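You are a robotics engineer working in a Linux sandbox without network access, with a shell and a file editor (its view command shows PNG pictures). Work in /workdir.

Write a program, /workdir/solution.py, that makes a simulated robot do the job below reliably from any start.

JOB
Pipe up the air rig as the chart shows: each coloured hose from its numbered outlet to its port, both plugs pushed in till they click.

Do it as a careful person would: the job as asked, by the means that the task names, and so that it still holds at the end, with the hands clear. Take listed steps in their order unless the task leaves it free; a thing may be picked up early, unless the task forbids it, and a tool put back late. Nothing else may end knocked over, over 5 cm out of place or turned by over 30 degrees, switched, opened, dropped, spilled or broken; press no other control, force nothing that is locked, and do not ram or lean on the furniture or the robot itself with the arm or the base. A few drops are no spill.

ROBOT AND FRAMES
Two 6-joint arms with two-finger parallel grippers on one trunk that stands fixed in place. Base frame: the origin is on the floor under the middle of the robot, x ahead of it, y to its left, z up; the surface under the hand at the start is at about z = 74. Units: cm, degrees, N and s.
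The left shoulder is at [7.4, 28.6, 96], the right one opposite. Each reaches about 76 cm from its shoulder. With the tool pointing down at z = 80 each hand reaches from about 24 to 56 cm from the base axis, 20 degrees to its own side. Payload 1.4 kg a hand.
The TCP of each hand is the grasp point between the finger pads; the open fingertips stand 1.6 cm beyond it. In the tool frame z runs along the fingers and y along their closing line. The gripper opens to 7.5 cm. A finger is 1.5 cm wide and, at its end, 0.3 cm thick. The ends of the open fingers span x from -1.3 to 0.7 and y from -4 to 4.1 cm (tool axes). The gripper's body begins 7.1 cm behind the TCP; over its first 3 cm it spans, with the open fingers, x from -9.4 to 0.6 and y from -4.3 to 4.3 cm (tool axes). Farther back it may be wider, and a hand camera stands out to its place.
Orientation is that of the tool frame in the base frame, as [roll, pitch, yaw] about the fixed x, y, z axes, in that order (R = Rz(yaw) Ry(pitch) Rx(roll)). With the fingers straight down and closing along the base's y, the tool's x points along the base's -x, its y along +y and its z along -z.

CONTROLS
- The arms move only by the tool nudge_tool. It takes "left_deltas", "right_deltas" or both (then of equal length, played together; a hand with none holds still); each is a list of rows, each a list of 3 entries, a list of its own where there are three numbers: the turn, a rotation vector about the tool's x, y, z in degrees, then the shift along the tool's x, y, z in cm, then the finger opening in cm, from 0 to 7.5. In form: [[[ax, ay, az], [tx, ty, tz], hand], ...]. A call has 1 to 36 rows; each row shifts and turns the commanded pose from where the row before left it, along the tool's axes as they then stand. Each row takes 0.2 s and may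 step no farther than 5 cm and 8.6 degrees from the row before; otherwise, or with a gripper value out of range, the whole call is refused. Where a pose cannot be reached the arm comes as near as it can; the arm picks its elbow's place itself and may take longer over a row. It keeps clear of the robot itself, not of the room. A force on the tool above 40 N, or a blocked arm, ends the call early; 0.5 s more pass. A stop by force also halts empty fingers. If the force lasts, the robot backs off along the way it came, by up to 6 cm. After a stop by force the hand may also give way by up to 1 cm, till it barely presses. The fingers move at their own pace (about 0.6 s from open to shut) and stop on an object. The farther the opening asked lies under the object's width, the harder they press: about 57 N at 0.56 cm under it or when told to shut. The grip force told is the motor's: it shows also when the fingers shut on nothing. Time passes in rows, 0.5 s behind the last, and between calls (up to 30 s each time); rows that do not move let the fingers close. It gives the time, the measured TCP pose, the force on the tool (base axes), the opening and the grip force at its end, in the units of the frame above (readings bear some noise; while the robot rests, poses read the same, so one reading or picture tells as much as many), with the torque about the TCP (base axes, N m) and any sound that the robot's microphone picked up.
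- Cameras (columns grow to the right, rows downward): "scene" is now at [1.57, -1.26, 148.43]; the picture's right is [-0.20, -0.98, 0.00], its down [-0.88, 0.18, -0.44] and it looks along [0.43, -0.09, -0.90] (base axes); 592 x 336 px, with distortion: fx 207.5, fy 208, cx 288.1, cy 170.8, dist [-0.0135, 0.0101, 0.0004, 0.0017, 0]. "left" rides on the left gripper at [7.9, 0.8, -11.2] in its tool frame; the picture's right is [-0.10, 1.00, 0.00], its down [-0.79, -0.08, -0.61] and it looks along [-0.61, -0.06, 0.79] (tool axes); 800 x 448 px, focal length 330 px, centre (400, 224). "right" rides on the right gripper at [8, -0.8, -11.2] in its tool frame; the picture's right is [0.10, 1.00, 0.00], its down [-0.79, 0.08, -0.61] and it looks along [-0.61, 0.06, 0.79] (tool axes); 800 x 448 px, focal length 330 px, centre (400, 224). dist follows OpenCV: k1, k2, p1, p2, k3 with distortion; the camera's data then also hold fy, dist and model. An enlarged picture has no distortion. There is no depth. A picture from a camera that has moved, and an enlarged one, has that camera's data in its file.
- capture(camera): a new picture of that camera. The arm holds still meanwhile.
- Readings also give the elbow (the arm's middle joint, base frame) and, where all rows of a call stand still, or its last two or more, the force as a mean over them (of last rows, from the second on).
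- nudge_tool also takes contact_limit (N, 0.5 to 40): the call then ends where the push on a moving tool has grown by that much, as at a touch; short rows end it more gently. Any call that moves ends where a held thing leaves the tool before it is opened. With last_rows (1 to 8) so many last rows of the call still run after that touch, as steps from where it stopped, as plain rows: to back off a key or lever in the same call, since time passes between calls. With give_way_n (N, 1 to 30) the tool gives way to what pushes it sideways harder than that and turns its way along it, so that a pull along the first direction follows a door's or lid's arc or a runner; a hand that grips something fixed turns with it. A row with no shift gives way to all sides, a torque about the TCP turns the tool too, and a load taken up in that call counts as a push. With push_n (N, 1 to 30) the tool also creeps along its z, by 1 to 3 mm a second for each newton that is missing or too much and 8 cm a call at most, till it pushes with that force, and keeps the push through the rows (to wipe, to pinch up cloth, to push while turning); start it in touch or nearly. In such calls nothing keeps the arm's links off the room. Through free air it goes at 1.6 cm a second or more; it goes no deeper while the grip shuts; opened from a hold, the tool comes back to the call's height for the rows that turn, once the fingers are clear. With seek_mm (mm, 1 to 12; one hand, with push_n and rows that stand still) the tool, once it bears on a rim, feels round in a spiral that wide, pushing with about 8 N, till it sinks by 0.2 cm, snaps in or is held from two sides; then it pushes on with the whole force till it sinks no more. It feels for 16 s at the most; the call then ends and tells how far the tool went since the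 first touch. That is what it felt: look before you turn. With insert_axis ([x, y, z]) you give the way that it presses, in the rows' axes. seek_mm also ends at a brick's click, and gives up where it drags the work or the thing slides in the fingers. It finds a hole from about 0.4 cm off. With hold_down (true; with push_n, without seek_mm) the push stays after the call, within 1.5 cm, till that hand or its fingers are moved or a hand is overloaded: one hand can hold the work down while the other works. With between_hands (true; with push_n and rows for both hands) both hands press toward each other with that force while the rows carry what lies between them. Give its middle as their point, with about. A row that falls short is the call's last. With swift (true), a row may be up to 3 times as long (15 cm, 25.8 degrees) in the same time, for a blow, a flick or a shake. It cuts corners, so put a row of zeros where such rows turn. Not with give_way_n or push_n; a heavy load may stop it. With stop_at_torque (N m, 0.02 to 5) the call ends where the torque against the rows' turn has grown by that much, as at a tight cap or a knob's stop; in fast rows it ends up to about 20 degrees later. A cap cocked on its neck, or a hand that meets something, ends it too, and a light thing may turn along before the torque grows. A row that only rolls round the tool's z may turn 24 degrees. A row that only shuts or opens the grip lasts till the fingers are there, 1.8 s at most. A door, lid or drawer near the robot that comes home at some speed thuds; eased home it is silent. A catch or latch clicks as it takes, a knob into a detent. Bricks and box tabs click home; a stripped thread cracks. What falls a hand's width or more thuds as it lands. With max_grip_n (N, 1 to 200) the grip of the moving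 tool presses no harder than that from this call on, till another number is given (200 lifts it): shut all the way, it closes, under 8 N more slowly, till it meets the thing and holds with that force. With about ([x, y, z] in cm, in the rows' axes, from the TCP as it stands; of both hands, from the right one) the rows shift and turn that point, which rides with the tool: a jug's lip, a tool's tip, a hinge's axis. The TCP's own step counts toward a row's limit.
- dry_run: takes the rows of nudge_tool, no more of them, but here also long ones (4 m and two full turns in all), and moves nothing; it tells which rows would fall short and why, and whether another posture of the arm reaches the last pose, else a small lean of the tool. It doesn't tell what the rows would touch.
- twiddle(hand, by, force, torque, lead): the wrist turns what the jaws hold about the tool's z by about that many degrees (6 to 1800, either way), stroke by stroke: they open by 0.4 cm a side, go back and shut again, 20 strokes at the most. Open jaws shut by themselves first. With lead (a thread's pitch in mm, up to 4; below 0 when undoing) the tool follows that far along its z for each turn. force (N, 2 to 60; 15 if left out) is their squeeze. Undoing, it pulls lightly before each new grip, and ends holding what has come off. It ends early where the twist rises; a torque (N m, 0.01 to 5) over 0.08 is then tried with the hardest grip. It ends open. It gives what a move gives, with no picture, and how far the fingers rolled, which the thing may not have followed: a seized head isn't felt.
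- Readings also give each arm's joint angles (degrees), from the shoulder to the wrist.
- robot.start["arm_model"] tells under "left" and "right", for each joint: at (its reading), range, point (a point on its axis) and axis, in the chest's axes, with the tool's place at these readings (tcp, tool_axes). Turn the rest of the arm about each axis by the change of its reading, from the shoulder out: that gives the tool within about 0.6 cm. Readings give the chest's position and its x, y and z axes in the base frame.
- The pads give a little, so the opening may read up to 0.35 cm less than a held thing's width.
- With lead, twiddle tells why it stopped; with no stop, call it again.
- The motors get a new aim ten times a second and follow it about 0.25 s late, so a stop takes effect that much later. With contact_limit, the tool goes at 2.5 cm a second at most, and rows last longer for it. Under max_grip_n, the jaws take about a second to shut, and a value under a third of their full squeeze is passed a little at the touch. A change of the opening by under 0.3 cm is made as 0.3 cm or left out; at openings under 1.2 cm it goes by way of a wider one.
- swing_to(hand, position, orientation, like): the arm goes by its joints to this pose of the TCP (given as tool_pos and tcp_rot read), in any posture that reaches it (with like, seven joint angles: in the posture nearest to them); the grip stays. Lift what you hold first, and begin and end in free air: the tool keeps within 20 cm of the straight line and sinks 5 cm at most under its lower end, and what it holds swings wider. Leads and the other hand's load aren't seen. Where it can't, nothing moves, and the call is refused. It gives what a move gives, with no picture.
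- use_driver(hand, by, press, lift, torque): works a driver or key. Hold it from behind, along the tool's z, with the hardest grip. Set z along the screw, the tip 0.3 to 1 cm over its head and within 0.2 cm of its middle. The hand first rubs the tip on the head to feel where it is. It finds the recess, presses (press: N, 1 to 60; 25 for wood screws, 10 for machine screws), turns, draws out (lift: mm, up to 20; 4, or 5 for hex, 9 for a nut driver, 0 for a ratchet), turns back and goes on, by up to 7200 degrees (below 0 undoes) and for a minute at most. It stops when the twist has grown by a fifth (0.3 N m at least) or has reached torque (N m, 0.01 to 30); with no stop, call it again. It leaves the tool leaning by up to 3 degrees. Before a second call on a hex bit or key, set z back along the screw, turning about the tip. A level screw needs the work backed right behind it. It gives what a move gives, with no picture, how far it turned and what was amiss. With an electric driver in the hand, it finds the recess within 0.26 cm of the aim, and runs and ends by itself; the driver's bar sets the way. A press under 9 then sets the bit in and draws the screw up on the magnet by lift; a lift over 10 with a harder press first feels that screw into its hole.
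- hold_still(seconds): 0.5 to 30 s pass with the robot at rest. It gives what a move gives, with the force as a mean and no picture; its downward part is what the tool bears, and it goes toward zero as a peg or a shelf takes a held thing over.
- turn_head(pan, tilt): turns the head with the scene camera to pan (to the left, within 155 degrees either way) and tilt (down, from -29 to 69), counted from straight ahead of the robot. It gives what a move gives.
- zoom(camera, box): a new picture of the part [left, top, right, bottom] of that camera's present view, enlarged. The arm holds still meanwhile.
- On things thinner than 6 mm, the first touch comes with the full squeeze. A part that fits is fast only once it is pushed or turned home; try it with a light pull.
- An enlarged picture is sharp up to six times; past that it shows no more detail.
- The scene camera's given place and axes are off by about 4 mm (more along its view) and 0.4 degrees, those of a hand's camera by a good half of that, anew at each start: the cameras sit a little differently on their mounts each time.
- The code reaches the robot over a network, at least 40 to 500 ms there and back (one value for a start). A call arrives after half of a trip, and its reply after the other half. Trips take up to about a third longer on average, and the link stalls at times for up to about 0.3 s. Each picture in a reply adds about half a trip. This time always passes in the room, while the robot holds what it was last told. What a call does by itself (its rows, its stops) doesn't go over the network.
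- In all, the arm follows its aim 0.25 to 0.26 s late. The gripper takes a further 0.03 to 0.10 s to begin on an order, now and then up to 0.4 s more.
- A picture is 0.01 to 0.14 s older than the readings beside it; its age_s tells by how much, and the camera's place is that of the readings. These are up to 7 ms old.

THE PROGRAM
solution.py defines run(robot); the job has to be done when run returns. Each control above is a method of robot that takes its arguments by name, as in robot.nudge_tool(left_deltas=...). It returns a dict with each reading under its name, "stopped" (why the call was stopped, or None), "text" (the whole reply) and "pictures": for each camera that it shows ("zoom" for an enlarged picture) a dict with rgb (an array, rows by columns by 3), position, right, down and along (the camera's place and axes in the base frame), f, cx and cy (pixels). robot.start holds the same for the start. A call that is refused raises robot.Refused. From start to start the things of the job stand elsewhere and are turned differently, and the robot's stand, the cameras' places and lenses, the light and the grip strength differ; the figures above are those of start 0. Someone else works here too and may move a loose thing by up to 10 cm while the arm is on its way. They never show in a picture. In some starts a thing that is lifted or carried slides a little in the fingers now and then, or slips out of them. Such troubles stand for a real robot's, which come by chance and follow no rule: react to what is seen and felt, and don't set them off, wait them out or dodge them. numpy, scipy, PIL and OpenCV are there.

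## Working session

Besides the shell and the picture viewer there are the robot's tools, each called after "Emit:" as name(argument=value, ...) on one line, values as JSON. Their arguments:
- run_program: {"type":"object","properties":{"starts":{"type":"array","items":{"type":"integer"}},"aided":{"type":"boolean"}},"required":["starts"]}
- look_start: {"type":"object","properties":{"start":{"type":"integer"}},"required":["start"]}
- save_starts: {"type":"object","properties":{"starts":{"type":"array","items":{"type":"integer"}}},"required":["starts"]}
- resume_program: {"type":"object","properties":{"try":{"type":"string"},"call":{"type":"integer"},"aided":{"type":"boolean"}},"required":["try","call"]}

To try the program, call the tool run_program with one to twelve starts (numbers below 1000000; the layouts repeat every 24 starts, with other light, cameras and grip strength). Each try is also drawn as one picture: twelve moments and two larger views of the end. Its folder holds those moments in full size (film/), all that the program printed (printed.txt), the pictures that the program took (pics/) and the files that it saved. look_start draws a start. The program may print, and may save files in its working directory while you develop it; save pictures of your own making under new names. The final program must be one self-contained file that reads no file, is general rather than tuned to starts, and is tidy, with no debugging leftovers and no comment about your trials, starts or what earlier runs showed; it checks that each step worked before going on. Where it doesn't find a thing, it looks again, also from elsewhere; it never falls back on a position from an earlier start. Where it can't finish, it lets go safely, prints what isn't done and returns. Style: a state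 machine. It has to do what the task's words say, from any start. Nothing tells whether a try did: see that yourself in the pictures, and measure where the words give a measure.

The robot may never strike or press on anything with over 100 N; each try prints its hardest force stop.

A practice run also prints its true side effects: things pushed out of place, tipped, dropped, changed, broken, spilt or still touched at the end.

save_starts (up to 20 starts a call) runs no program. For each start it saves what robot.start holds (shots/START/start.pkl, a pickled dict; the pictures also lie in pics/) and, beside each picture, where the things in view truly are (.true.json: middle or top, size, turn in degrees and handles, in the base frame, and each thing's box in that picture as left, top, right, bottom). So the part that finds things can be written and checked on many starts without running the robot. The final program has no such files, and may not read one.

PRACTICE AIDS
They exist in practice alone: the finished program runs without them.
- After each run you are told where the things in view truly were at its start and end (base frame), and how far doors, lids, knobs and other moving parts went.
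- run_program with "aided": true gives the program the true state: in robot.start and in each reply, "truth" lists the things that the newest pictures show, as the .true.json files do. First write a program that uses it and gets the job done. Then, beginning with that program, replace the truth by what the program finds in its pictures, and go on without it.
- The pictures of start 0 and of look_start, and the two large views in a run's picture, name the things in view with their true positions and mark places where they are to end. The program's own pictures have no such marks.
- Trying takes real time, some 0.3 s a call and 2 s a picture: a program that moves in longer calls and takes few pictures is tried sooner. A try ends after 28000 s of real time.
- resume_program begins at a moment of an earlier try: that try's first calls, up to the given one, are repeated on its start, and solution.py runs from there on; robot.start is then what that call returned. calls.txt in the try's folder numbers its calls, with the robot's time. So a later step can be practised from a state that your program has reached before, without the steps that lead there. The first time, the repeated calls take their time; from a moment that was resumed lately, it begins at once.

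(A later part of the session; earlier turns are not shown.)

View /workdir/v/scenes0.png

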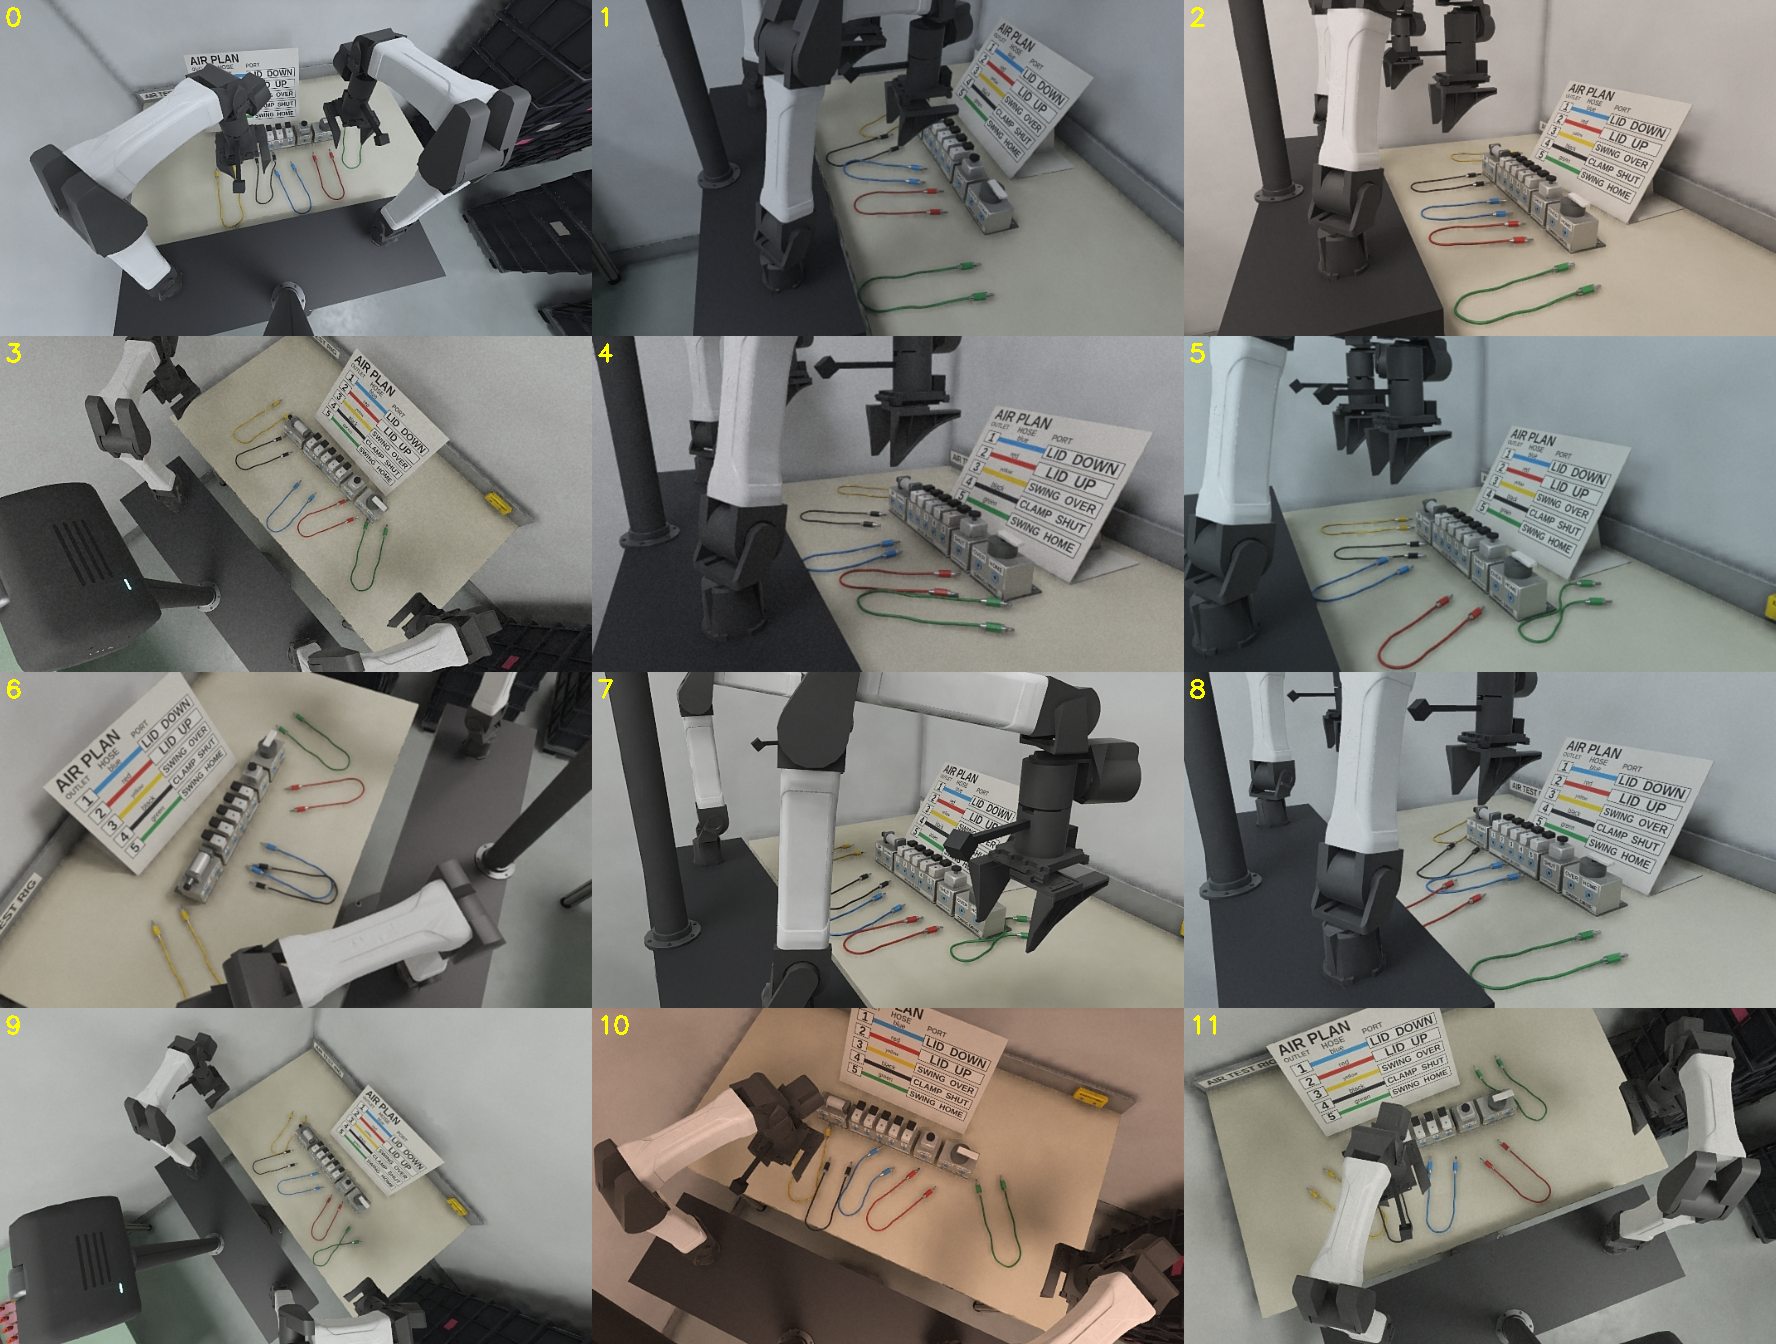

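View /workdir/v/scenes1.png

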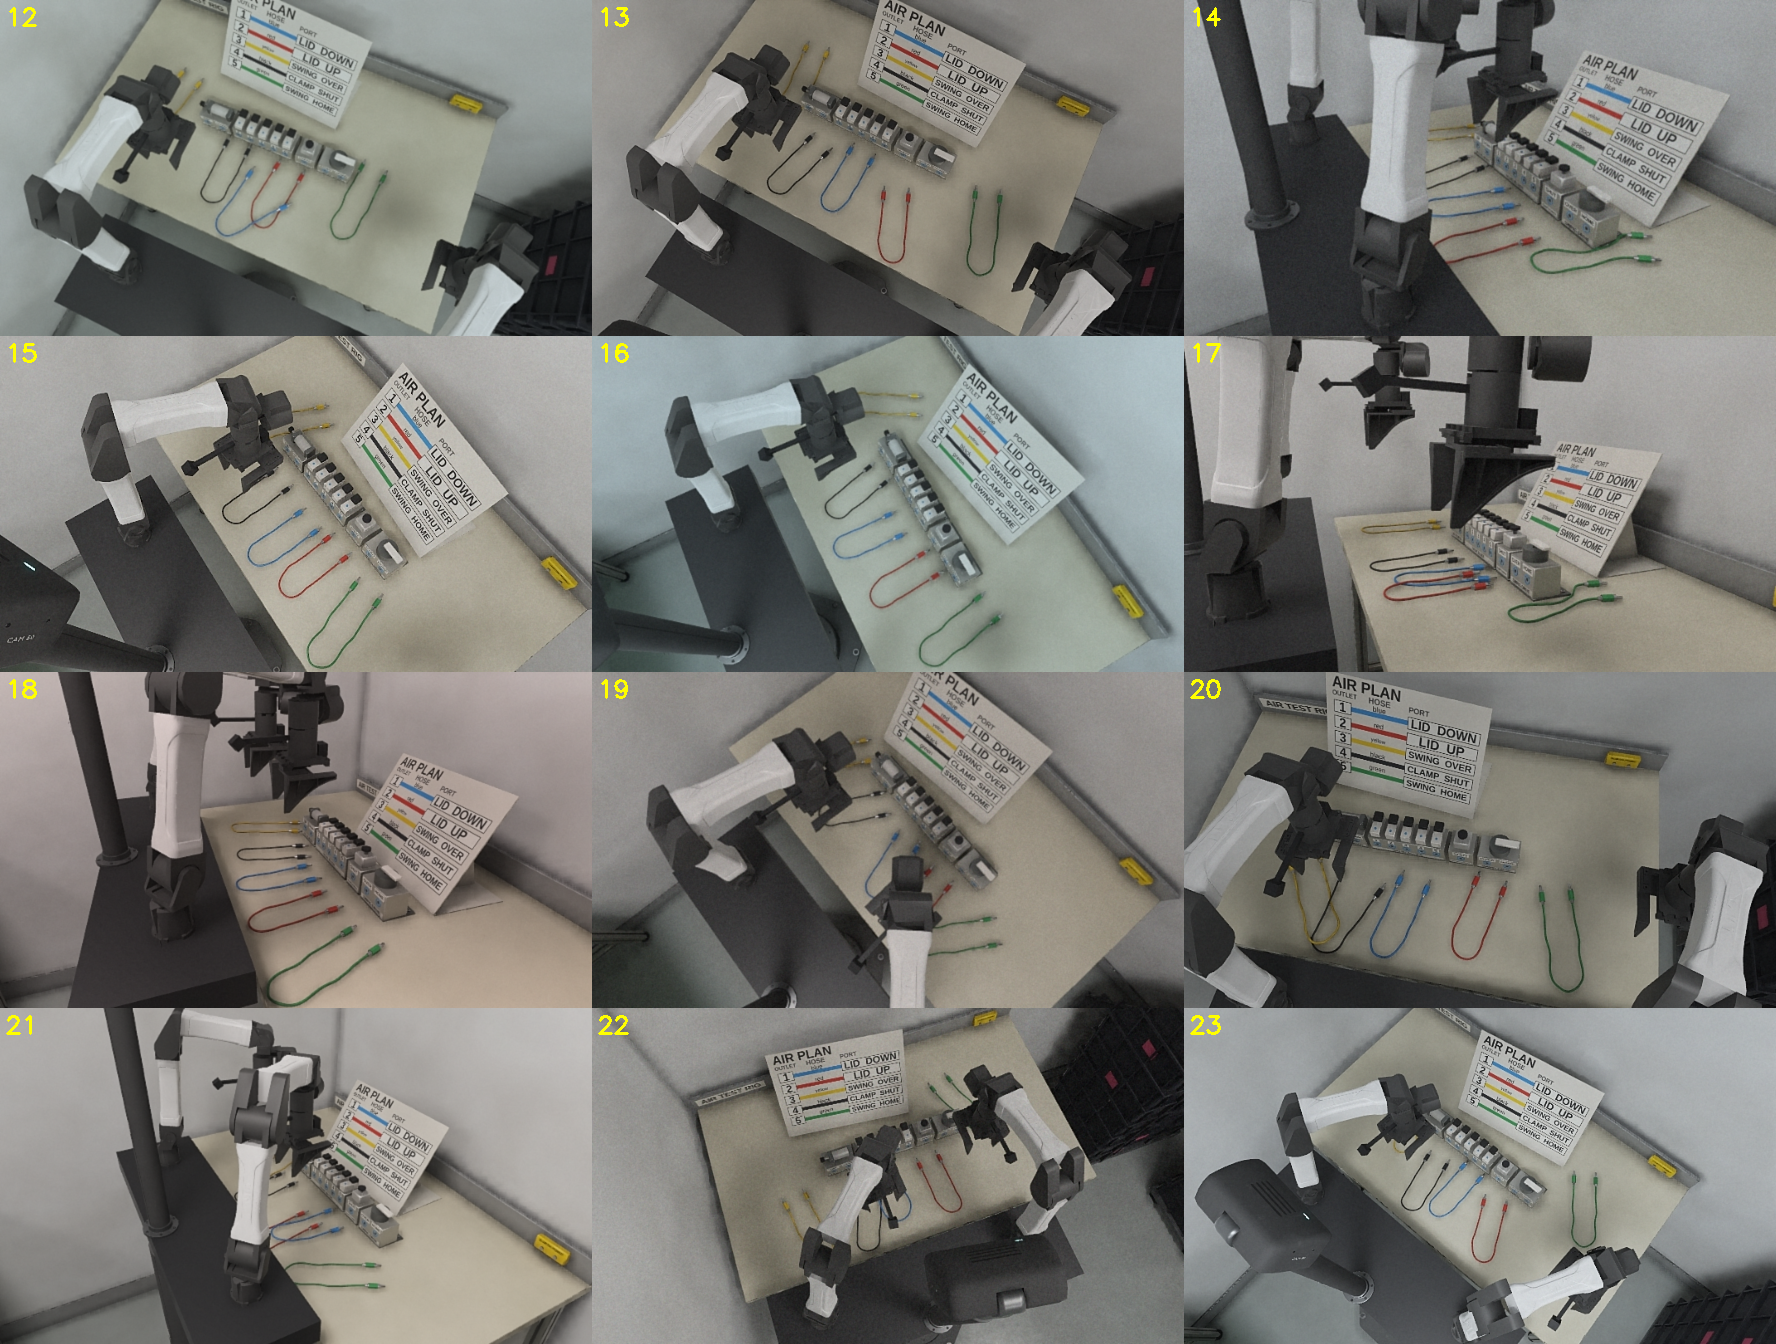

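```bash
cd /workdir; python3 -c "
import pickle, numpy as np, cv2, json
ims=[]
for s in [1,5,14,18]:
    d=pickle.load(open(f'shots/{s}/start.pkl','rb'))
    ims.append(np.hstack([d['pictures'][c]['rgb'][::-1,::-1] for c in ('left','right')]))
cv2.imwrite('v/hands.png',np.vstack(ims)[:,:,::-1])
for s in range(24):
    th={}
    for c in ('scene','left','right'):
        for t in json.load(open(f'shots/{s}/pics/000_{c}.true.json'))['things']:
            th[(t['name'],tuple(t['centre']))]=t
    print(s, ' | '.join(f\"{k[0].split()[0][:3]} {k[1][0]:.0f},{k[1][1]:.0f},{k[1][2]:.1f} y{t['yaw']+90:.0f}\"+('' if t['tilt']==90 else f' t{t[\"tilt\"]}') for k,t in sorted(th.items()) if 'plug' in k[0]), {k[0] for k in th if 'hose' not in k[0]})
"
```

```text
0 bla 45,3,74.6 y1 | bla 45,-4,74.6 y1 | blu 38,-4,74.6 y13 | blu 39,-11,74.6 y13 | gre 54,-46,74.6 y-22 | gre 56,-39,74.6 y-22 | red 41,-21,74.6 y0 | red 41,-28,74.6 y0 | yel 42,19,74.6 y3 | yel 43,12,74.6 y3 set()
1 bla 39,20,74.6 y9 | bla 40,14,74.6 y12 | blu 40,-1,74.6 y-24 | blu 43,4,74.6 y-27 | gre 40,-36,74.6 y-8 | gre 41,-29,74.6 y-8 | red 41,-13,74.6 y-16 | red 43,-6,74.6 y-16 | yel 51,37,74.6 y34 set()
2 bla 45,17,74.6 y-2 | bla 45,24,74.6 y-2 | blu 43,-2,74.6 y-10 | blu 44,5,74.6 y-10 | gre 44,-26,74.6 y4 | gre 45,-34,74.6 y4 | red 41,-15,74.6 y-16 | red 43,-8,74.6 y-16 | yel 64,33,74.6 y-20 | yel 66,40,74.6 y-20 set()
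3 bla 48,23,74.6 y-18 | bla 50,30,74.6 y-18 | blu 43,12,74.6 y9 | blu 44,4,74.6 y9 | gre 51,-16,74.6 y31 | gre 55,-22,74.6 y30 | red 49,-11,74.6 y-19 | red 51,-4,74.6 y-19 | yel 60,36,74.6 y-5 | yel 60,43,74.6 y-5 set()
4 bla 40,18,74.6 y-35 | bla 44,24,74.6 y-35 | blu 38,1,74.6 y10 | blu 40,6,74.6 y0 | gre 43,-29,74.6 y-35 | gre 47,-23,74.6 y-35 | red 40,-17,74.6 y-33 | red 45,-11,74.6 y-25 | yel 57,32,74.6 y-40 | yel 61,38,74.6 y-40 set()
5 bla 43,6,74.6 y-25 | bla 46,13,74.6 y-24 | blu 35,7,74.6 y20 | blu 38,0,74.6 y22 | gre 65,-29,74.6 y-28 | gre 69,-23,74.6 y-28 | red 40,-16,74.6 y28 | red 43,-22,74.6 y28 | yel 47,25,74.6 y-16 | yel 49,32,74.6 y-16 set()
6 bla 44,22,74.6 y6 | bla 45,17,74.6 y11 | blu 46,11,74.6 y-1 | blu 46,18,74.6 y-3 | gre 56,-33,74.6 y-22 | gre 58,-26,74.6 y-22 | red 43,-2,74.6 y35 | red 47,-8,74.6 y35 | yel 57,36,74.6 y-36 | yel 61,41,74.6 y-36 set()
7 bla 45,27,74.6 y21 | bla 48,20,74.6 y21 | blu 43,15,74.6 y18 | blu 44,7,74.6 y17 | gre 63,-16,74.6 y-38 | gre 67,-11,74.6 y-38 | red 45,1,74.6 y-9 | red 46,-4,74.6 y-3 | yel 51,51,74.6 y4 | yel 51,43,74.6 y4 set()
8 bla 47,23,74.6 y34 | bla 51,17,74.6 y34 | blu 50,-1,74.6 y-4 | blu 51,6,74.6 y-4 | gre 46,-34,74.6 y-10 | gre 47,-27,74.6 y-10 | red 36,3,74.7 y23 t89 | red 38,-5,74.6 y15 | yel 64,41,74.6 y26 | yel 68,35,74.6 y26 set()
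9 bla 44,10,74.6 y-20 | bla 46,16,74.6 y-20 | blu 47,-7,74.6 y-25 | blu 50,-0,74.6 y-25 | gre 45,-37,74.8 y152 t94 | gre 46,-30,74.6 y197 | red 47,-14,74.6 y22 | red 50,-20,74.6 y25 | yel 59,31,74.6 y34 set()
10 bla 41,16,74.7 y6 t89 | bla 42,10,74.6 y5 | blu 46,-0,74.6 y-35 | blu 50,6,74.6 y-35 | gre 52,-26,74.6 y33 | gre 56,-32,74.6 y33 | red 45,-14,74.6 y-27 | red 49,-7,74.6 y-27 | yel 50,21,74.6 y14 set()
11 bla 44,16,74.6 y-2 | bla 44,23,74.7 y-1 t88 | blu 40,-1,74.6 y-22 | blu 43,6,74.6 y-22 | gre 65,-17,74.6 y9 | gre 66,-24,74.6 y9 | red 38,-9,74.6 y27 | red 41,-16,74.6 y27 | yel 46,40,74.6 y33 | yel 50,34,74.6 y34 {'air chart'}
12 bla 51,19,74.6 y-1 | bla 51,26,74.6 y-1 | blu 39,2,75.1 y-41 t89 | blu 45,16,74.6 y-9 | gre 60,-22,74.6 y-6 | gre 60,-14,74.6 y-6 | red 50,1,74.6 y-6 | red 50,9,74.6 y-9 | yel 65,44,74.6 y-9 | yel 66,51,74.6 y-9 set()
13 bla 44,23,74.6 y-15 | bla 46,30,74.6 y-15 | blu 48,10,74.6 y-1 | blu 48,17,74.6 y-1 | gre 54,-22,74.6 y18 | gre 56,-29,74.6 y18 | red 41,2,74.6 y23 | red 44,-5,74.6 y23 | yel 73,47,74.6 y8 | yel 74,40,74.6 y8 set()
14 bla 44,24,74.6 y9 | bla 46,16,74.6 y9 | blu 42,-2,74.6 y-15 | blu 44,5,74.6 y-15 | gre 55,-30,74.6 y-35 | gre 59,-24,74.7 y-34 t89 | red 39,-15,74.6 y-7 | red 40,-8,74.6 y-7 | yel 54,35,74.6 y-18 | yel 57,42,74.6 y-18 set()
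15 bla 46,31,74.6 y5 | bla 47,24,74.6 y5 | blu 46,16,74.6 y2 | blu 46,9,74.6 y2 | gre 46,-9,74.6 y17 | gre 48,-16,74.6 y17 | red 48,6,74.6 y4 | red 48,-2,74.6 y4 | yel 70,35,74.6 y-22 | yel 72,42,74.6 y-22 set()
16 bla 48,32,74.6 y15 | bla 50,25,74.6 y15 | blu 46,8,74.6 y-2 | blu 47,15,74.6 y-2 | gre 57,-17,74.6 y10 | gre 58,-24,74.6 y10 | red 50,0,74.6 y4 | red 50,-7,74.6 y4 | yel 70,42,74.6 y-32 | yel 74,48,74.6 y-32 set()
17 bla 47,16,74.6 y2 | bla 47,9,74.6 y2 | blu 49,-5,74.6 y-9 | blu 51,2,74.6 y-11 | gre 67,-22,74.6 y-15 | gre 69,-15,74.6 y-15 | red 47,-8,74.6 y0 | red 47,-1,74.6 y2 | yel 52,40,74.6 y-7 | yel 53,47,74.6 y-7 set()
18 bla 43,6,74.6 y-15 | bla 45,12,74.6 y-15 | blu 40,-7,74.6 y-2 | blu 41,0,74.6 y-2 | gre 40,-28,74.6 y20 | gre 42,-35,74.6 y20 | red 39,-13,74.6 y6 | red 40,-20,74.6 y6 | yel 47,23,74.6 y-21 | yel 50,30,74.6 y-21 {'air chart'}
19 bla 47,23,74.6 y-28 | bla 51,29,74.6 y-28 | blu 46,15,74.6 y19 | blu 48,9,74.6 y19 | gre 47,-26,74.6 y-31 | gre 51,-20,74.6 y-31 | red 47,1,74.6 y10 | red 48,-6,74.6 y10 | yel 56,39,74.6 y-26 | yel 59,46,74.6 y-26 set()
20 bla 37,20,74.6 y-21 | bla 40,31,74.7 y-2 t88 | blu 40,9,74.6 y-10 | blu 41,16,74.6 y-10 | gre 44,-19,74.6 y14 | gre 46,-26,74.6 y14 | red 43,-10,74.6 y-12 | red 45,-3,74.6 y-12 | yel 40,44,74.6 y33 | yel 44,38,74.6 y32 set()
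21 bla 40,23,74.6 y9 | bla 42,16,74.6 y9 | blu 42,-11,74.6 y-5 | blu 45,-2,74.6 y1 | gre 39,-33,74.6 y-30 | gre 42,-27,74.6 y-30 | red 37,0,74.6 y6 | red 38,-6,74.6 y5 | yel 48,36,74.6 y29 | yel 51,30,74.6 y29 set()
22 bla 37,2,74.6 y-21 | bla 40,8,74.6 y-21 | blu 44,3,74.6 y9 | blu 45,-4,74.6 y9 | gre 68,-28,74.6 y14 | gre 69,-36,74.6 y14 | red 42,-14,74.6 y4 | red 43,-21,74.6 y4 | yel 44,32,74.6 y8 | yel 45,25,74.6 y8 set()
23 bla 40,16,74.6 y12 | bla 42,9,74.6 y12 | blu 46,-3,74.6 y0 | blu 46,4,74.6 y0 | gre 66,-27,74.6 y35 | gre 70,-32,74.6 y35 | red 40,-9,74.6 y25 | red 43,-15,74.6 y25 | yel 54,37,74.6 y36 set()
```

View /workdir/v/hands.png

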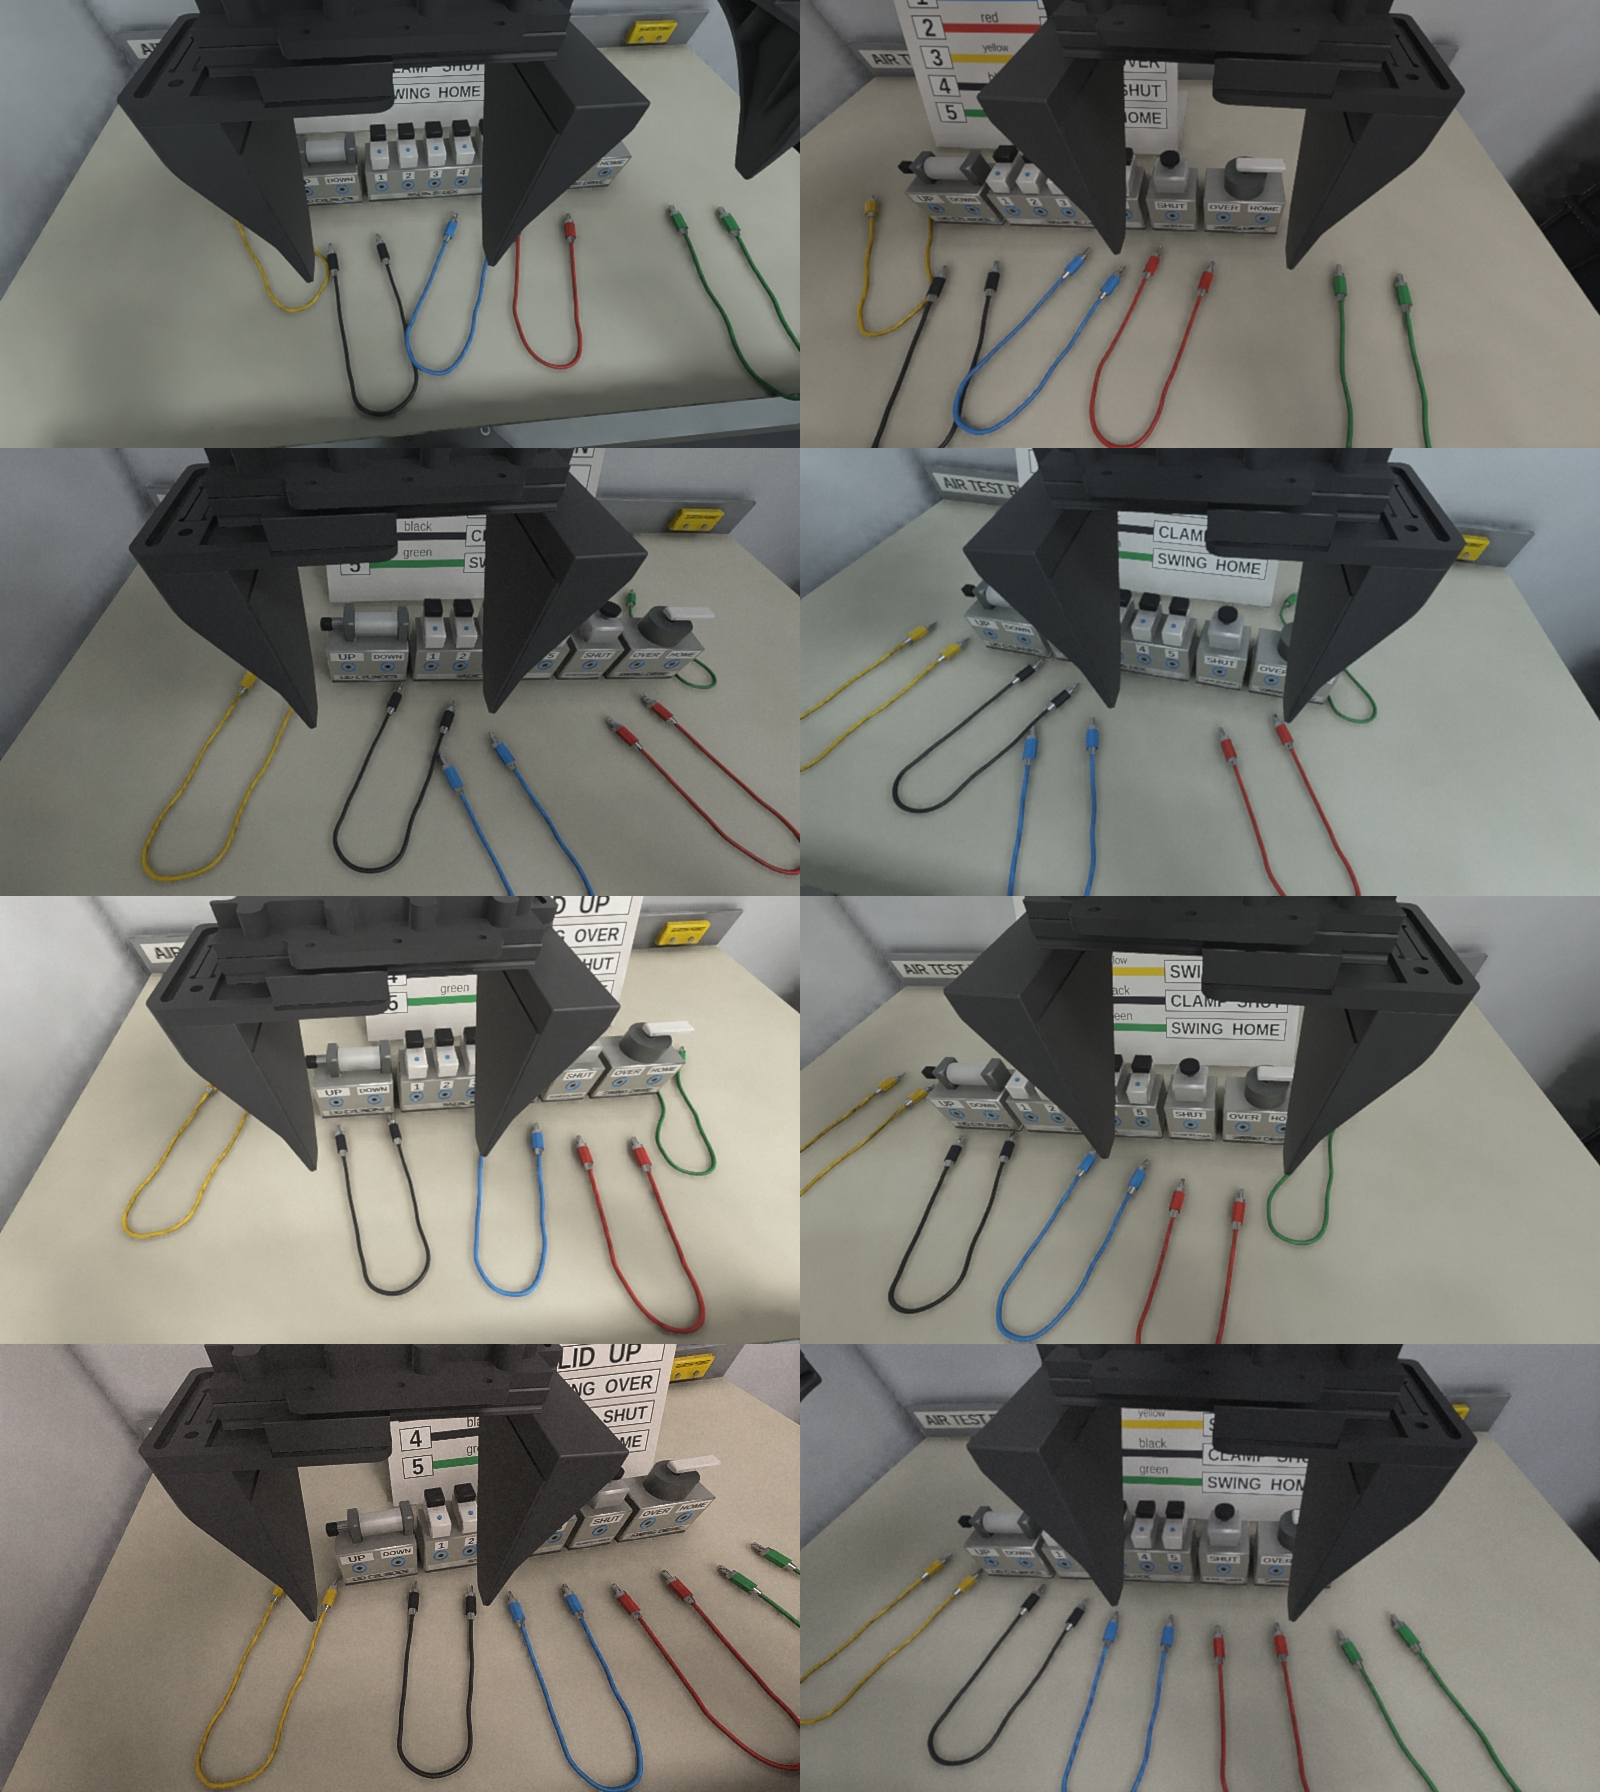

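```bash
cd /workdir; mkdir -p dev; cat > dev/base.py <<'EOF'
import numpy as np, cv2, pickle, os, time
from scipy.spatial.transform import Rotation as Rot
np.set_printoptions(precision=2, suppress=True, linewidth=200)
def pose(r, h):
    return np.array(r[h+'_tool_pos'], float), Rot.from_euler('xyz', r[h+'_tcp_rot'], degrees=True).as_matrix()
def toolR(yaw, tilt):
    return (Rot.from_euler('z', yaw, degrees=True)*Rot.from_euler('y', -tilt, degrees=True)).as_matrix() @ np.diag([-1., 1, -1])
def rows_to(p0, R0, p1, R1, w, step=3.0, ang=7.0):
    rv = Rot.from_matrix(R0.T @ R1).as_rotvec(degrees=True)
    n = max(1, int(np.ceil(max(np.linalg.norm(p1-p0)/step, np.linalg.norm(rv)/ang))))
    rows = []; R = R0
    for i in range(n):
        rows.append([list(map(float, rv/n)), list(map(float, R.T @ (p1-p0)/n)), w])
        R = R @ Rot.from_rotvec(rv/n, degrees=True).as_matrix()
    return rows
EOF
cat dev/base.py > solution.py; cat >> solution.py <<'EOF'
def run(robot):
    print(os.getcwd(), os.listdir('.'))
    r = robot.start
    print(r.get('truth'))
    print([m for m in dir(robot) if not m.startswith('_')])
    log = []
    def go(h, p, R, w=7.5):
        nonlocal r
        p0, R0 = pose(r, h)
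        r = robot.nudge_tool(**{h+'_deltas': rows_to(p0, R0, np.array(p, float), R, w)})
        p1, R1 = pose(r, h)
        print('go', p, '->', p1, Rot.from_matrix(R1 @ R.T).as_rotvec(degrees=True), r['stopped'], list(r['pictures']), r['t'])
        log.append(r)
    go('left', [30, 40, 100], toolR(0, 0))
    print(r['text']); print(list(r))
    go('right', [30, -35, 100], toolR(0, 0))
    z = robot.zoom(camera='scene', box=[215, 100, 345, 175]); print(z['text']); log.append(z)
    print({k: (v if k != 'rgb' else v.shape) for k, v in z['pictures']['zoom'].items()})
    z = robot.zoom(camera='scene', box=[180, 40, 320, 130]); log.append(z)
    for y in (-22, -12, -2):
        go('right', [42, y, 86], toolR(0, 25))
        z = robot.capture(camera='right'); log.append(z)
        print(z['text'])
        z = robot.zoom(camera='right', box=[270, 120, 530, 320]); log.append(z)
        print({k: (v if k != 'rgb' else v.shape) for k, v in z['pictures']['zoom'].items()})
    for i in range(3):
        r = robot.nudge_tool(right_deltas=[[[0,0,0],[0,0,0],7.5]])
        print('zero', pose(r,'right')[0], r['right_tcp_rot'], r['t'])
    for i in range(6):
        r = robot.nudge_tool(right_deltas=[[[0,0,0],[0,0.1,0],7.5]])
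        print('0.1y', pose(r,'right')[0], r['right_tcp_rot'], r['right_wrist_force'])
    for i in range(6):
        r = robot.nudge_tool(right_deltas=[[[0,0,0],[0,-0.1,0],7.5]])
        print('-0.1y', pose(r,'right')[0], r['right_tcp_rot'], r['right_wrist_force'])
    print(robot.dry_run(right_deltas=[[[0,0,0],[0,0,60],7.5]]))
    pickle.dump(log, open('log.pkl', 'wb'))
EOF
```

```text
(no output)
```

Emit:
run_program(starts=[0], aided=true)

```text
start 0: the program ran to its end; ended at 23 s after 29 calls; force stops 0; side effects: none; picture: runs/004_start0/film.png
truly, at the start (base frame, cm): blue air hose middle [27.2, -10.3, 74.3]; blue hose plug middle [37.5, -4.2, 74.6], turned -77.0 degrees; blue hose plug middle [39.2, -11.2, 74.6], turned -77.0 degrees; red air hose middle [30.0, -24.5, 74.3]; red hose plug middle [41.3, -20.8, 74.6], turned -90.0 degrees; red hose plug middle [41.4, -28.0, 74.6], turned -90.0 degrees; yellow air hose middle [29.3, 15.0, 74.3]; yellow hose plug middle [42.3, 19.2, 74.6], turned -87.0 degrees; yellow hose plug middle [42.6, 12.0, 74.6], turned -87.0 degrees; black air hose middle [33.9, 1.0, 74.3]; black hose plug middle [44.9, 2.7, 74.6], turned -89.0 degrees; black hose plug middle [45.0, -4.5, 74.6], turned -89.0 degrees; green air hose middle [42.5, -37.7, 74.3]; green hose plug middle [56.1, -39.2, 74.6], turned -112.0 degrees; green hose plug middle [53.5, -45.9, 74.6], turned -112.0 degrees
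truly, at the end (base frame, cm): blue air hose middle [27.2, -10.3, 74.3]; blue hose plug middle [37.5, -4.2, 74.6], turned -77.0 degrees; blue hose plug middle [39.2, -11.2, 74.6], turned -77.0 degrees; red air hose middle [30.0, -24.5, 74.3]; red hose plug middle [41.3, -20.8, 74.6], turned -90.0 degrees; red hose plug middle [41.4, -28.0, 74.6], turned -90.0 degrees; yellow air hose middle [29.3, 15.0, 74.3]; yellow hose plug middle [42.3, 19.2, 74.6], turned -87.0 degrees; yellow hose plug middle [42.6, 12.0, 74.6], turned -87.0 degrees; black air hose middle [33.9, 1.0, 74.3]; black hose plug middle [44.9, 2.7, 74.6], turned -89.0 degrees; black hose plug middle [45.0, -4.5, 74.6], turned -89.0 degrees; green air hose middle [42.5, -37.7, 74.3]; green hose plug middle [56.1, -39.2, 74.6], turned -112.0 degrees; green hose plug middle [53.5, -45.9, 74.6], turned -112.0 degrees; air chart middle [70.8, 1.1, 87.3], turned -96.0 degrees
w 1 (row 1: the arm is stretched; short by 28.4 cm and 0.0 degrees; no clear posture reaches the last pose from here)', 'truth': [{'name': 'blue air hose', 'centre': [27.2, -10.3, 74.3], 'corners': [[35.3, -4.8, 74.6], [20.0, -9.4, 74.2], [20.9, -13.8, 74.2], [36.9, -11.8, 74.6]], 'top_z': 74.6}, {'name': 'blue hose plug', 'centre': [37.5, -4.2, 74.6], 'size': [1.3, 1.3, 5.0], 'yaw': -77.0, 'tilt': 90, 'foot_top_z': [74.0, 75.3]}, {'name': 'blue hose plug', 'centre': [39.2, -11.2, 74.6], 'size': [1.3, 1.3, 5.0], 'yaw': -77.0, 'tilt': 90, 'foot_top_z': [74.0, 75.3]}, {'name': 'red air hose', 'centre': [30.0, -24.5, 74.3], 'corners': [[39.0, -20.8, 74.6], [23.0, -22.7, 74.2], [23.0, -27.2, 74.2], [39.1, -28.0, 74.6]], 'top_z': 74.6}, {'name': 'red hose plug', 'centre': [41.3, -20.8, 74.6], 'size': [1.3, 1.3, 5.0], 'yaw': -90.0, 'tilt':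 90, 'foot_top_z': [74.0, 75.3]}, {'name': 'red hose plug', 'centre': [41.4, -28.0, 74.6], 'size': [1.3, 1.3, 5.0], 'yaw': -90.0, 'tilt': 90, 'foot_top_z': [74.0, 75.3]}, {'name': 'yellow air hose', 'centre': [29.3, 15.0, 74.3], 'corners': [[40.0, 19.1, 74.6], [20.6, 17.2, 74.2], [21.9, 11.5, 74.2], [40.3, 11.9, 74.6]], 'top_z': 74.6}, {'name': 'yellow hose plug', 'centre': [42.3, 19.2, 74.6], 'size': [1.3, 1.3, 5.0], 'yaw': -87.0, 'tilt': 90, 'foot_top_z': [74.0, 75.3]}, {'name': 'yellow hose plug', 'centre': [42.6, 12.0, 74.6], 'size': [1.3, 1.3, 5.0], 'yaw': -87.0, 'tilt': 90, 'foot_top_z': [74.0, 75.3]}, {'name': 'black air hose', 'centre': [33.9, 1.0, 74.3], 'corners': [[27.3, 4.9, 74.2], [26.8, 0.5, 74.2], [42.7, -4.6, 74.6], [42.6, 2.6, 74.6]], 'top_z': 74.6}, {'name': 'black hose plug', 'centre': [44.9, 2.7, 74.6], 'size': [1.3, 1.3, 5.0], 'yaw': -89.0, 'tilt': 90, 'foot_top_z': [74.0, 75.3]}, {'name': 'black hose plug', 'centre': [45.0, -4.5, 74.6], 'size': [1.3, 1.3, 5.0], 'yaw': -89.0, 'tilt': 90, 'foot_top_z': [74.0, 75.3]}, {'name': 'green air hose', 'centre': [42.5, -37.7, 74.3], 'corners': [[35.5, -32.3, 74.2], [33.9, -36.8, 74.2], [51.3, -45.1, 74.6], [54.0, -38.4, 74.6]], 'top_z': 74.6}, {'name': 'green hose plug', 'centre': [56.1, -39.2, 74.6], 'size': [1.3, 1.3, 5.0], 'yaw': -112.0, 'tilt': 90, 'foot_top_z': [74.0, 75.3]}, {'name': 'green hose plug', 'centre': [53.5, -45.9, 74.6], 'size': [1.3, 1.3, 5.0], 'yaw': -112.0, 'tilt': 90, 'foot_top_z': [74.0, 75.3]}, {'name': 'air chart', 'centre': [70.8, 1.1, 87.3], 'size': [42.0, 19.3, 26.5], 'yaw': -96.0, 'tilt': 0, 'foot_top_z': [74.0, 100.5]}], 'pictures': {}}
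```

```bash
cd /workdir; ls -R runs/004_start0 | head -80; cut -c1-700 runs/004_start0/printed.txt; cat runs/004_start0/calls.txt | cut -c1-200 | head
```

```text
runs/004_start0:
calls.txt
film
film.png
log.pkl
pics
printed.txt
solution.py

runs/004_start0/film:
00_0s.png
01_0s.png
02_7s.png
03_7s.png
04_7s.png
05_12s.png
06_12s.png
07_18s.png
08_18s.png
09_18s.png
10_23s.png
11_23s.png

runs/004_start0/pics:
000_left.json
000_left.png
000_right.json
000_right.png
000_scene.json
000_scene.png
003_zoom.json
003_zoom.png
004_zoom.json
004_zoom.png
007_right.json
007_right.png
008_zoom.json
008_zoom.png
010_right.json
010_right.png
011_zoom.json
011_zoom.png
013_right.json
013_right.png
014_zoom.json
014_zoom.png
/workdir/runs/004_start0 ['.link', 'solution.py', 'printed.txt', 'pics']
[{'name': 'blue air hose', 'centre': [27.2, -10.3, 74.3], 'corners': [[35.3, -4.8, 74.6], [20.0, -9.4, 74.2], [20.9, -13.8, 74.2], [36.9, -11.8, 74.6]], 'top_z': 74.6}, {'name': 'blue hose plug', 'centre': [37.5, -4.2, 74.6], 'size': [1.3, 1.3, 5.0], 'yaw': -77.0, 'tilt': 90, 'foot_top_z': [74.0, 75.3]}, {'name': 'blue hose plug', 'centre': [39.2, -11.2, 74.6], 'size': [1.3, 1.3, 5.0], 'yaw': -77.0, 'tilt': 90, 'foot_top_z': [74.0, 75.3]}, {'name': 'red air hose', 'centre': [30.0, -24.5, 74.3], 'corners': [[39.0, -20.8, 74.6], [23.0, -22.7, 74.2], [23.0, -27.2, 74.2], [39.1, -28.0, 74.6]], 'top_z': 74.6}, {'name': 'red hose plug', 'centre': [41.3, -20.8, 74.6], 'size': [1.3, 1.3, 5.0], 'yaw'
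['Refused', 'start']
go [30, 40, 100] -> [29.26 39.79 99.86] [0.39 0.61 1.9 ] None [] 3.2
t: 3.2
left_tool_pos: [29.26, 39.79, 99.86]
left_tcp_rot: [179.6, -0.6, -178.1]
left_wrist_force: [-5.3, -2.2, -2.5]
left_torque: [-0.02, 0.11, 0.07]
left_width: 7.49
left_grip_force: 0.0
left_joint angles: [-19.5, 5.2, 0.0, 95.0, 80.2, 90.6, -17.6]
left_elbow: [10.2, 31.51, 122.3]
right_tool_pos: [30.5, -25.04, 99.86]
right_tcp_rot: [179.4, 0.1, -179.9]
right_wrist_force: [0.3, 0.5, 0.8]
right_torque: [0.02, 0.02, 0.03]
right_width: 7.49
right_grip_force: 0.1
right_joint angles: [9.5, 4.5, 0.0, 95.7, 79.7, 89.5, 9.4]
right_elbow: [10.01, -29.3, 122.3]
left joints allow a turn about the tool's z of: [100.0, -140.0]
chest position: [0.01, 0.0, 95.99]
chest axes: [[1.0, 0.0, 0.0], [0.0, 1.0, 0.0], [0.0, 0.0, 1.0]]
head pan, tilt: [-11.6, 63.7]
['stopped', 'text', 't', 'left_tool_pos', 'left_tcp_rot', 'left_wrist_force', 'left_torque', 'left_width', 'left_grip_force', 'left_joint angles', 'left_elbow', 'right_tool_pos', 'right_tcp_rot', 'right_wrist_force', 'right_torque', 'right_width', 'right_grip_force', 'right_joint angles', 'right_elbow', "left joints allow a turn about the tool's z of", 'chest position', 'chest axes', 'head pan, tilt', 'truth', 'pictures']
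go [30, -35, 100] -> [ 30.   -34.66  99.8 ] [ 0.1  0.2 -1.4] None [] 4.6
4.45 times; it has an f, cx and cy of its own
{'position': array([  1.57,  -1.26, 148.43]), 'right': array([-0.2 , -0.98,  0.  ]), 'down': array([-0.88,  0.18, -0.44]), 'along': array([ 0.43, -0.09, -0.9 ]), 'f': 924.4, 'cx': 332.7, 'cy': 316.0, 'age_s': 0.028, 'rgb': (335, 592, 3)}
go [42, -22, 86] -> [ 41.36 -22.29  87.11] [0.16 1.2  2.28] None [] 7.1
taken
{'position': array([ 30.15, -23.46,  93.92]), 'right': array([-0.12,  0.99, -0.04]), 'down': array([0.44, 0.09, 0.89]), 'along': array([ 0.89,  0.09, -0.45]), 'f': 738.5, 'cx': 400.0, 'cy': 233.0, 'age_s': 0.015, 'rgb': (448, 800, 3)}
go [42, -12, 86] -> [ 42.4  -11.9   85.44] [ 0.64 -1.8   0.91] None [] 8.8
taken
{'position': array([ 30.21, -12.8 ,  91.81]), 'right': array([-0.09,  1.  , -0.04]), 'down': array([0.43, 0.07, 0.9 ]), 'along': array([ 0.9 ,  0.06, -0.43]), 'f': 738.5, 'cx': 400.0, 'cy': 233.0, 'age_s': 0.017, 'rgb': (448, 800, 3)}
go [42, -2, 86] -> [42.7  -1.79 85.94] [ 0.63 -0.7  -0.6 ] None [] 10.5
taken
{'position': array([30.47, -2.58, 92.65]), 'right': array([-0.07,  1.  , -0.04]), 'down': array([0.46, 0.07, 0.89]), 'along': array([ 0.89,  0.04, -0.46]), 'f': 738.5, 'cx': 400.0, 'cy': 233.0, 'age_s': 0.015, 'rgb': (448, 800, 3)}
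zero [42.3  -2.1  85.83] [-179.7, 24.7, 178.8] 11.6
zero [42.31 -2.1  85.84] [-179.7, 24.7, 178.8] 12.4
zero [42.32 -2.09 85.84] [-179.7, 24.8, 178.8] 13.2
0.1y [42.35 -2.05 85.84] [-179.7, 24.7, 178.7] [-6.8, -8.2, -0.8]
0.1y [42.49 -1.91 85.82] [-179.7, 24.8, 178.6] [-6.7, -8.0, -1.3]
0.1y [42.56 -1.89 85.88] [-179.7, 24.8, 178.6] [-7.2, -8.2, -1.5]
0.1y [42.5  -1.84 85.79] [-179.6, 24.7, 178.5] [-6.5, -6.8, -1.4]
0.1y [42.49 -1.71 85.81] [-179.7, 24.7, 178.5] [-6.5, -8.0, -0.3]
0.1y [42.51 -1.57 85.79] [-179.7, 24.8, 178.5] [-6.4, -7.5, -0.8]
-0.1y [42.5  -1.56 85.8 ] [-179.7, 24.8, 178.6] [-4.4, -6.0, -0.6]
-0.1y [42.5  -1.55 85.81] [-179.7, 24.8, 178.6] [-1.9, -2.8, 0.5]
-0.1y [42.5  -1.55 85.81] [-179.7, 24.8, 178.6] [-2.9, -4.4, -0.2]
-0.1y [42.51 -1.55 85.81] [-179.7, 24.8, 178.6] [-1.1, -2.2, 1.0]
-0.1y [42.53 -1.59 85.81] [-179.7, 24.8, 178.5] [-1.2, -0.5, -0.3]
-0.1y [42.54 -1.6  85.82] [-179.7, 24.8, 178.5] [2.1, 1.9, 1.2]
{'stopped': None, 'text': 'right hand would fall short: row 1 (row 1: the arm is stretched; short by 28.4 cm and 0.0 degrees; no clear posture reaches the last pose from here)', 'right hand would fall short': 'row 1 (row 1: the arm is stretched; short by 28.4 cm and 0.0 degrees; no clear posture reaches the last pose from here)', 'truth': [{'name': 'blue air hose', 'centre': [27.2, -10.3, 74.3], 'corners': [[35.3, -4.8, 74.6], [20.0, -9.4, 74.2], [20.9, -13.8, 74.2], [36.9, -11.8, 74.6]], 'top_z': 74.6}, {'name': 'blue hose plug', 'centre': [37.5, -4.2, 74.6], 'size': [1.3, 1.3, 5.0], 'yaw': -77.0, 'tilt': 90, 'foot_top_z': [74.0, 75.3]}, {'name': 'blue hose plug', 'centre': [39.2, -11.2, 74
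1 3.2 s nudge_tool
2 4.6 s nudge_tool
3 4.7 s zoom
4 4.8 s zoom
5 7.1 s nudge_tool
6 7.2 s capture
7 7.3 s zoom
8 8.8 s nudge_tool
9 8.9 s capture
10 9.0 s zoom
```

View /workdir/runs/004_start0/film.png

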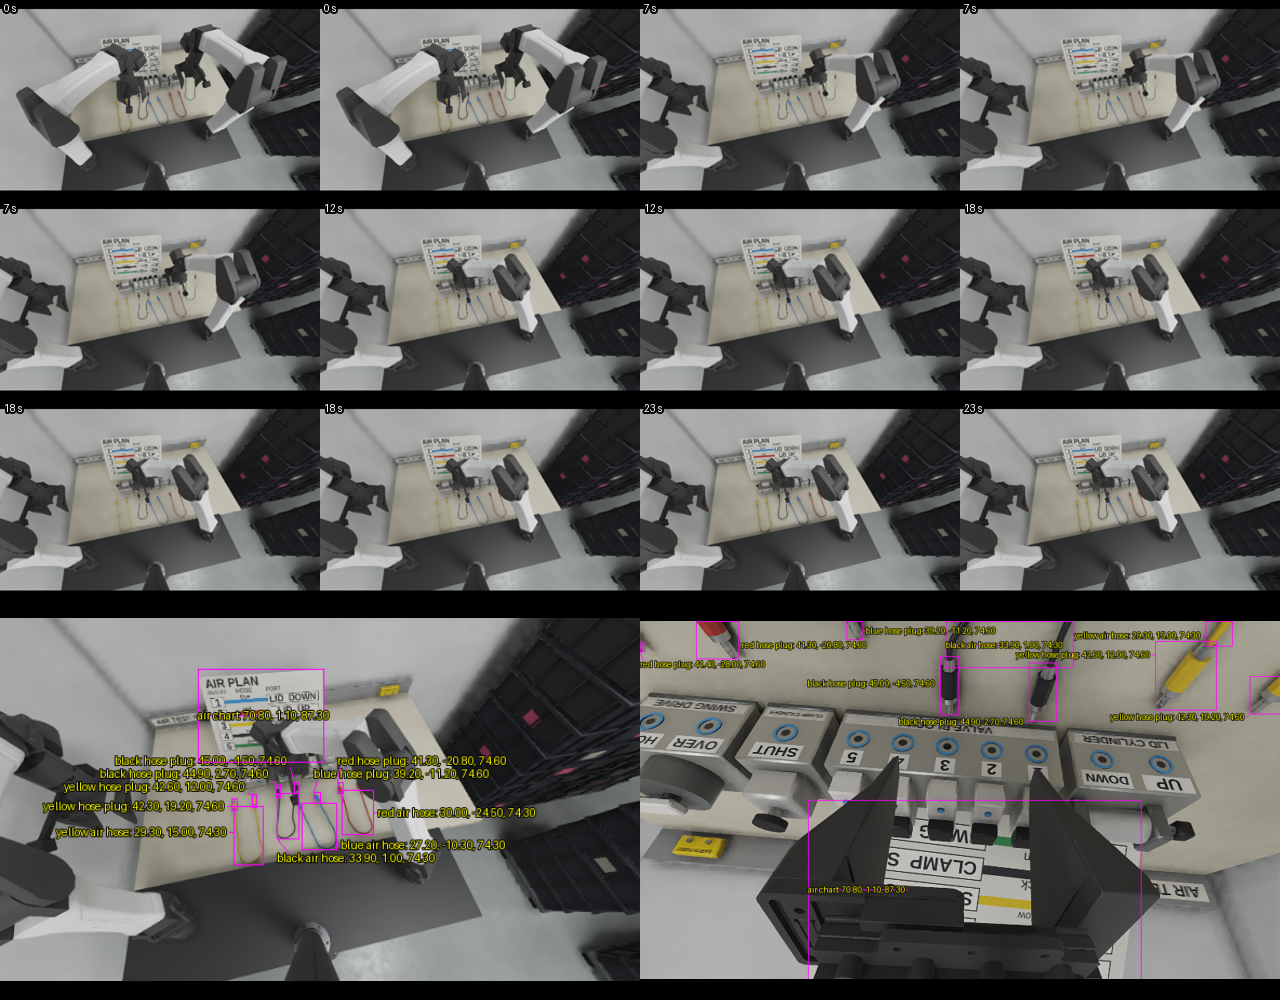

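```bash
cd /workdir; python3 -c "
import cv2, numpy as np
P='runs/004_start0/pics/'
a=[cv2.imread(P+f)[::-1,::-1] for f in ('007_right.png','008_zoom.png','010_right.png','011_zoom.png')]
z=[cv2.resize(cv2.imread(P+f),(800,448)) for f in ('003_zoom.png','004_zoom.png')]
cv2.imwrite('v/a.png',np.vstack([np.hstack(a[:2]),np.hstack(a[2:]),np.hstack(z)]))
"; cat runs/004_start0/solution.py | head -3; ls -la runs/004_start0/
```

```text
import numpy as np, cv2, pickle, os, time
from scipy.spatial.transform import Rotation as Rot
np.set_printoptions(precision=2, suppress=True, linewidth=200)
total 8560
drwxr-xr-x 4 agent agent    4096 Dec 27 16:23 .
drwxr-xr-x 4 agent agent    4096 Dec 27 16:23 ..
-rw-r--r-- 1 agent agent     548 Jan  1  1970 calls.txt
drwxr-xr-x 2 agent agent    4096 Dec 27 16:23 film
-rw-r--r-- 1 agent agent 1034948 Jan  1  1970 film.png
-rw-r--r-- 1 agent agent 7688653 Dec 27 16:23 log.pkl
drwxr-xr-x 2 agent agent    4096 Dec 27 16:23 pics
-rw-r--r-- 1 agent agent    8518 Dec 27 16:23 printed.txt
-rw-r--r-- 1 agent agent    2697 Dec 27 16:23 solution.py
```

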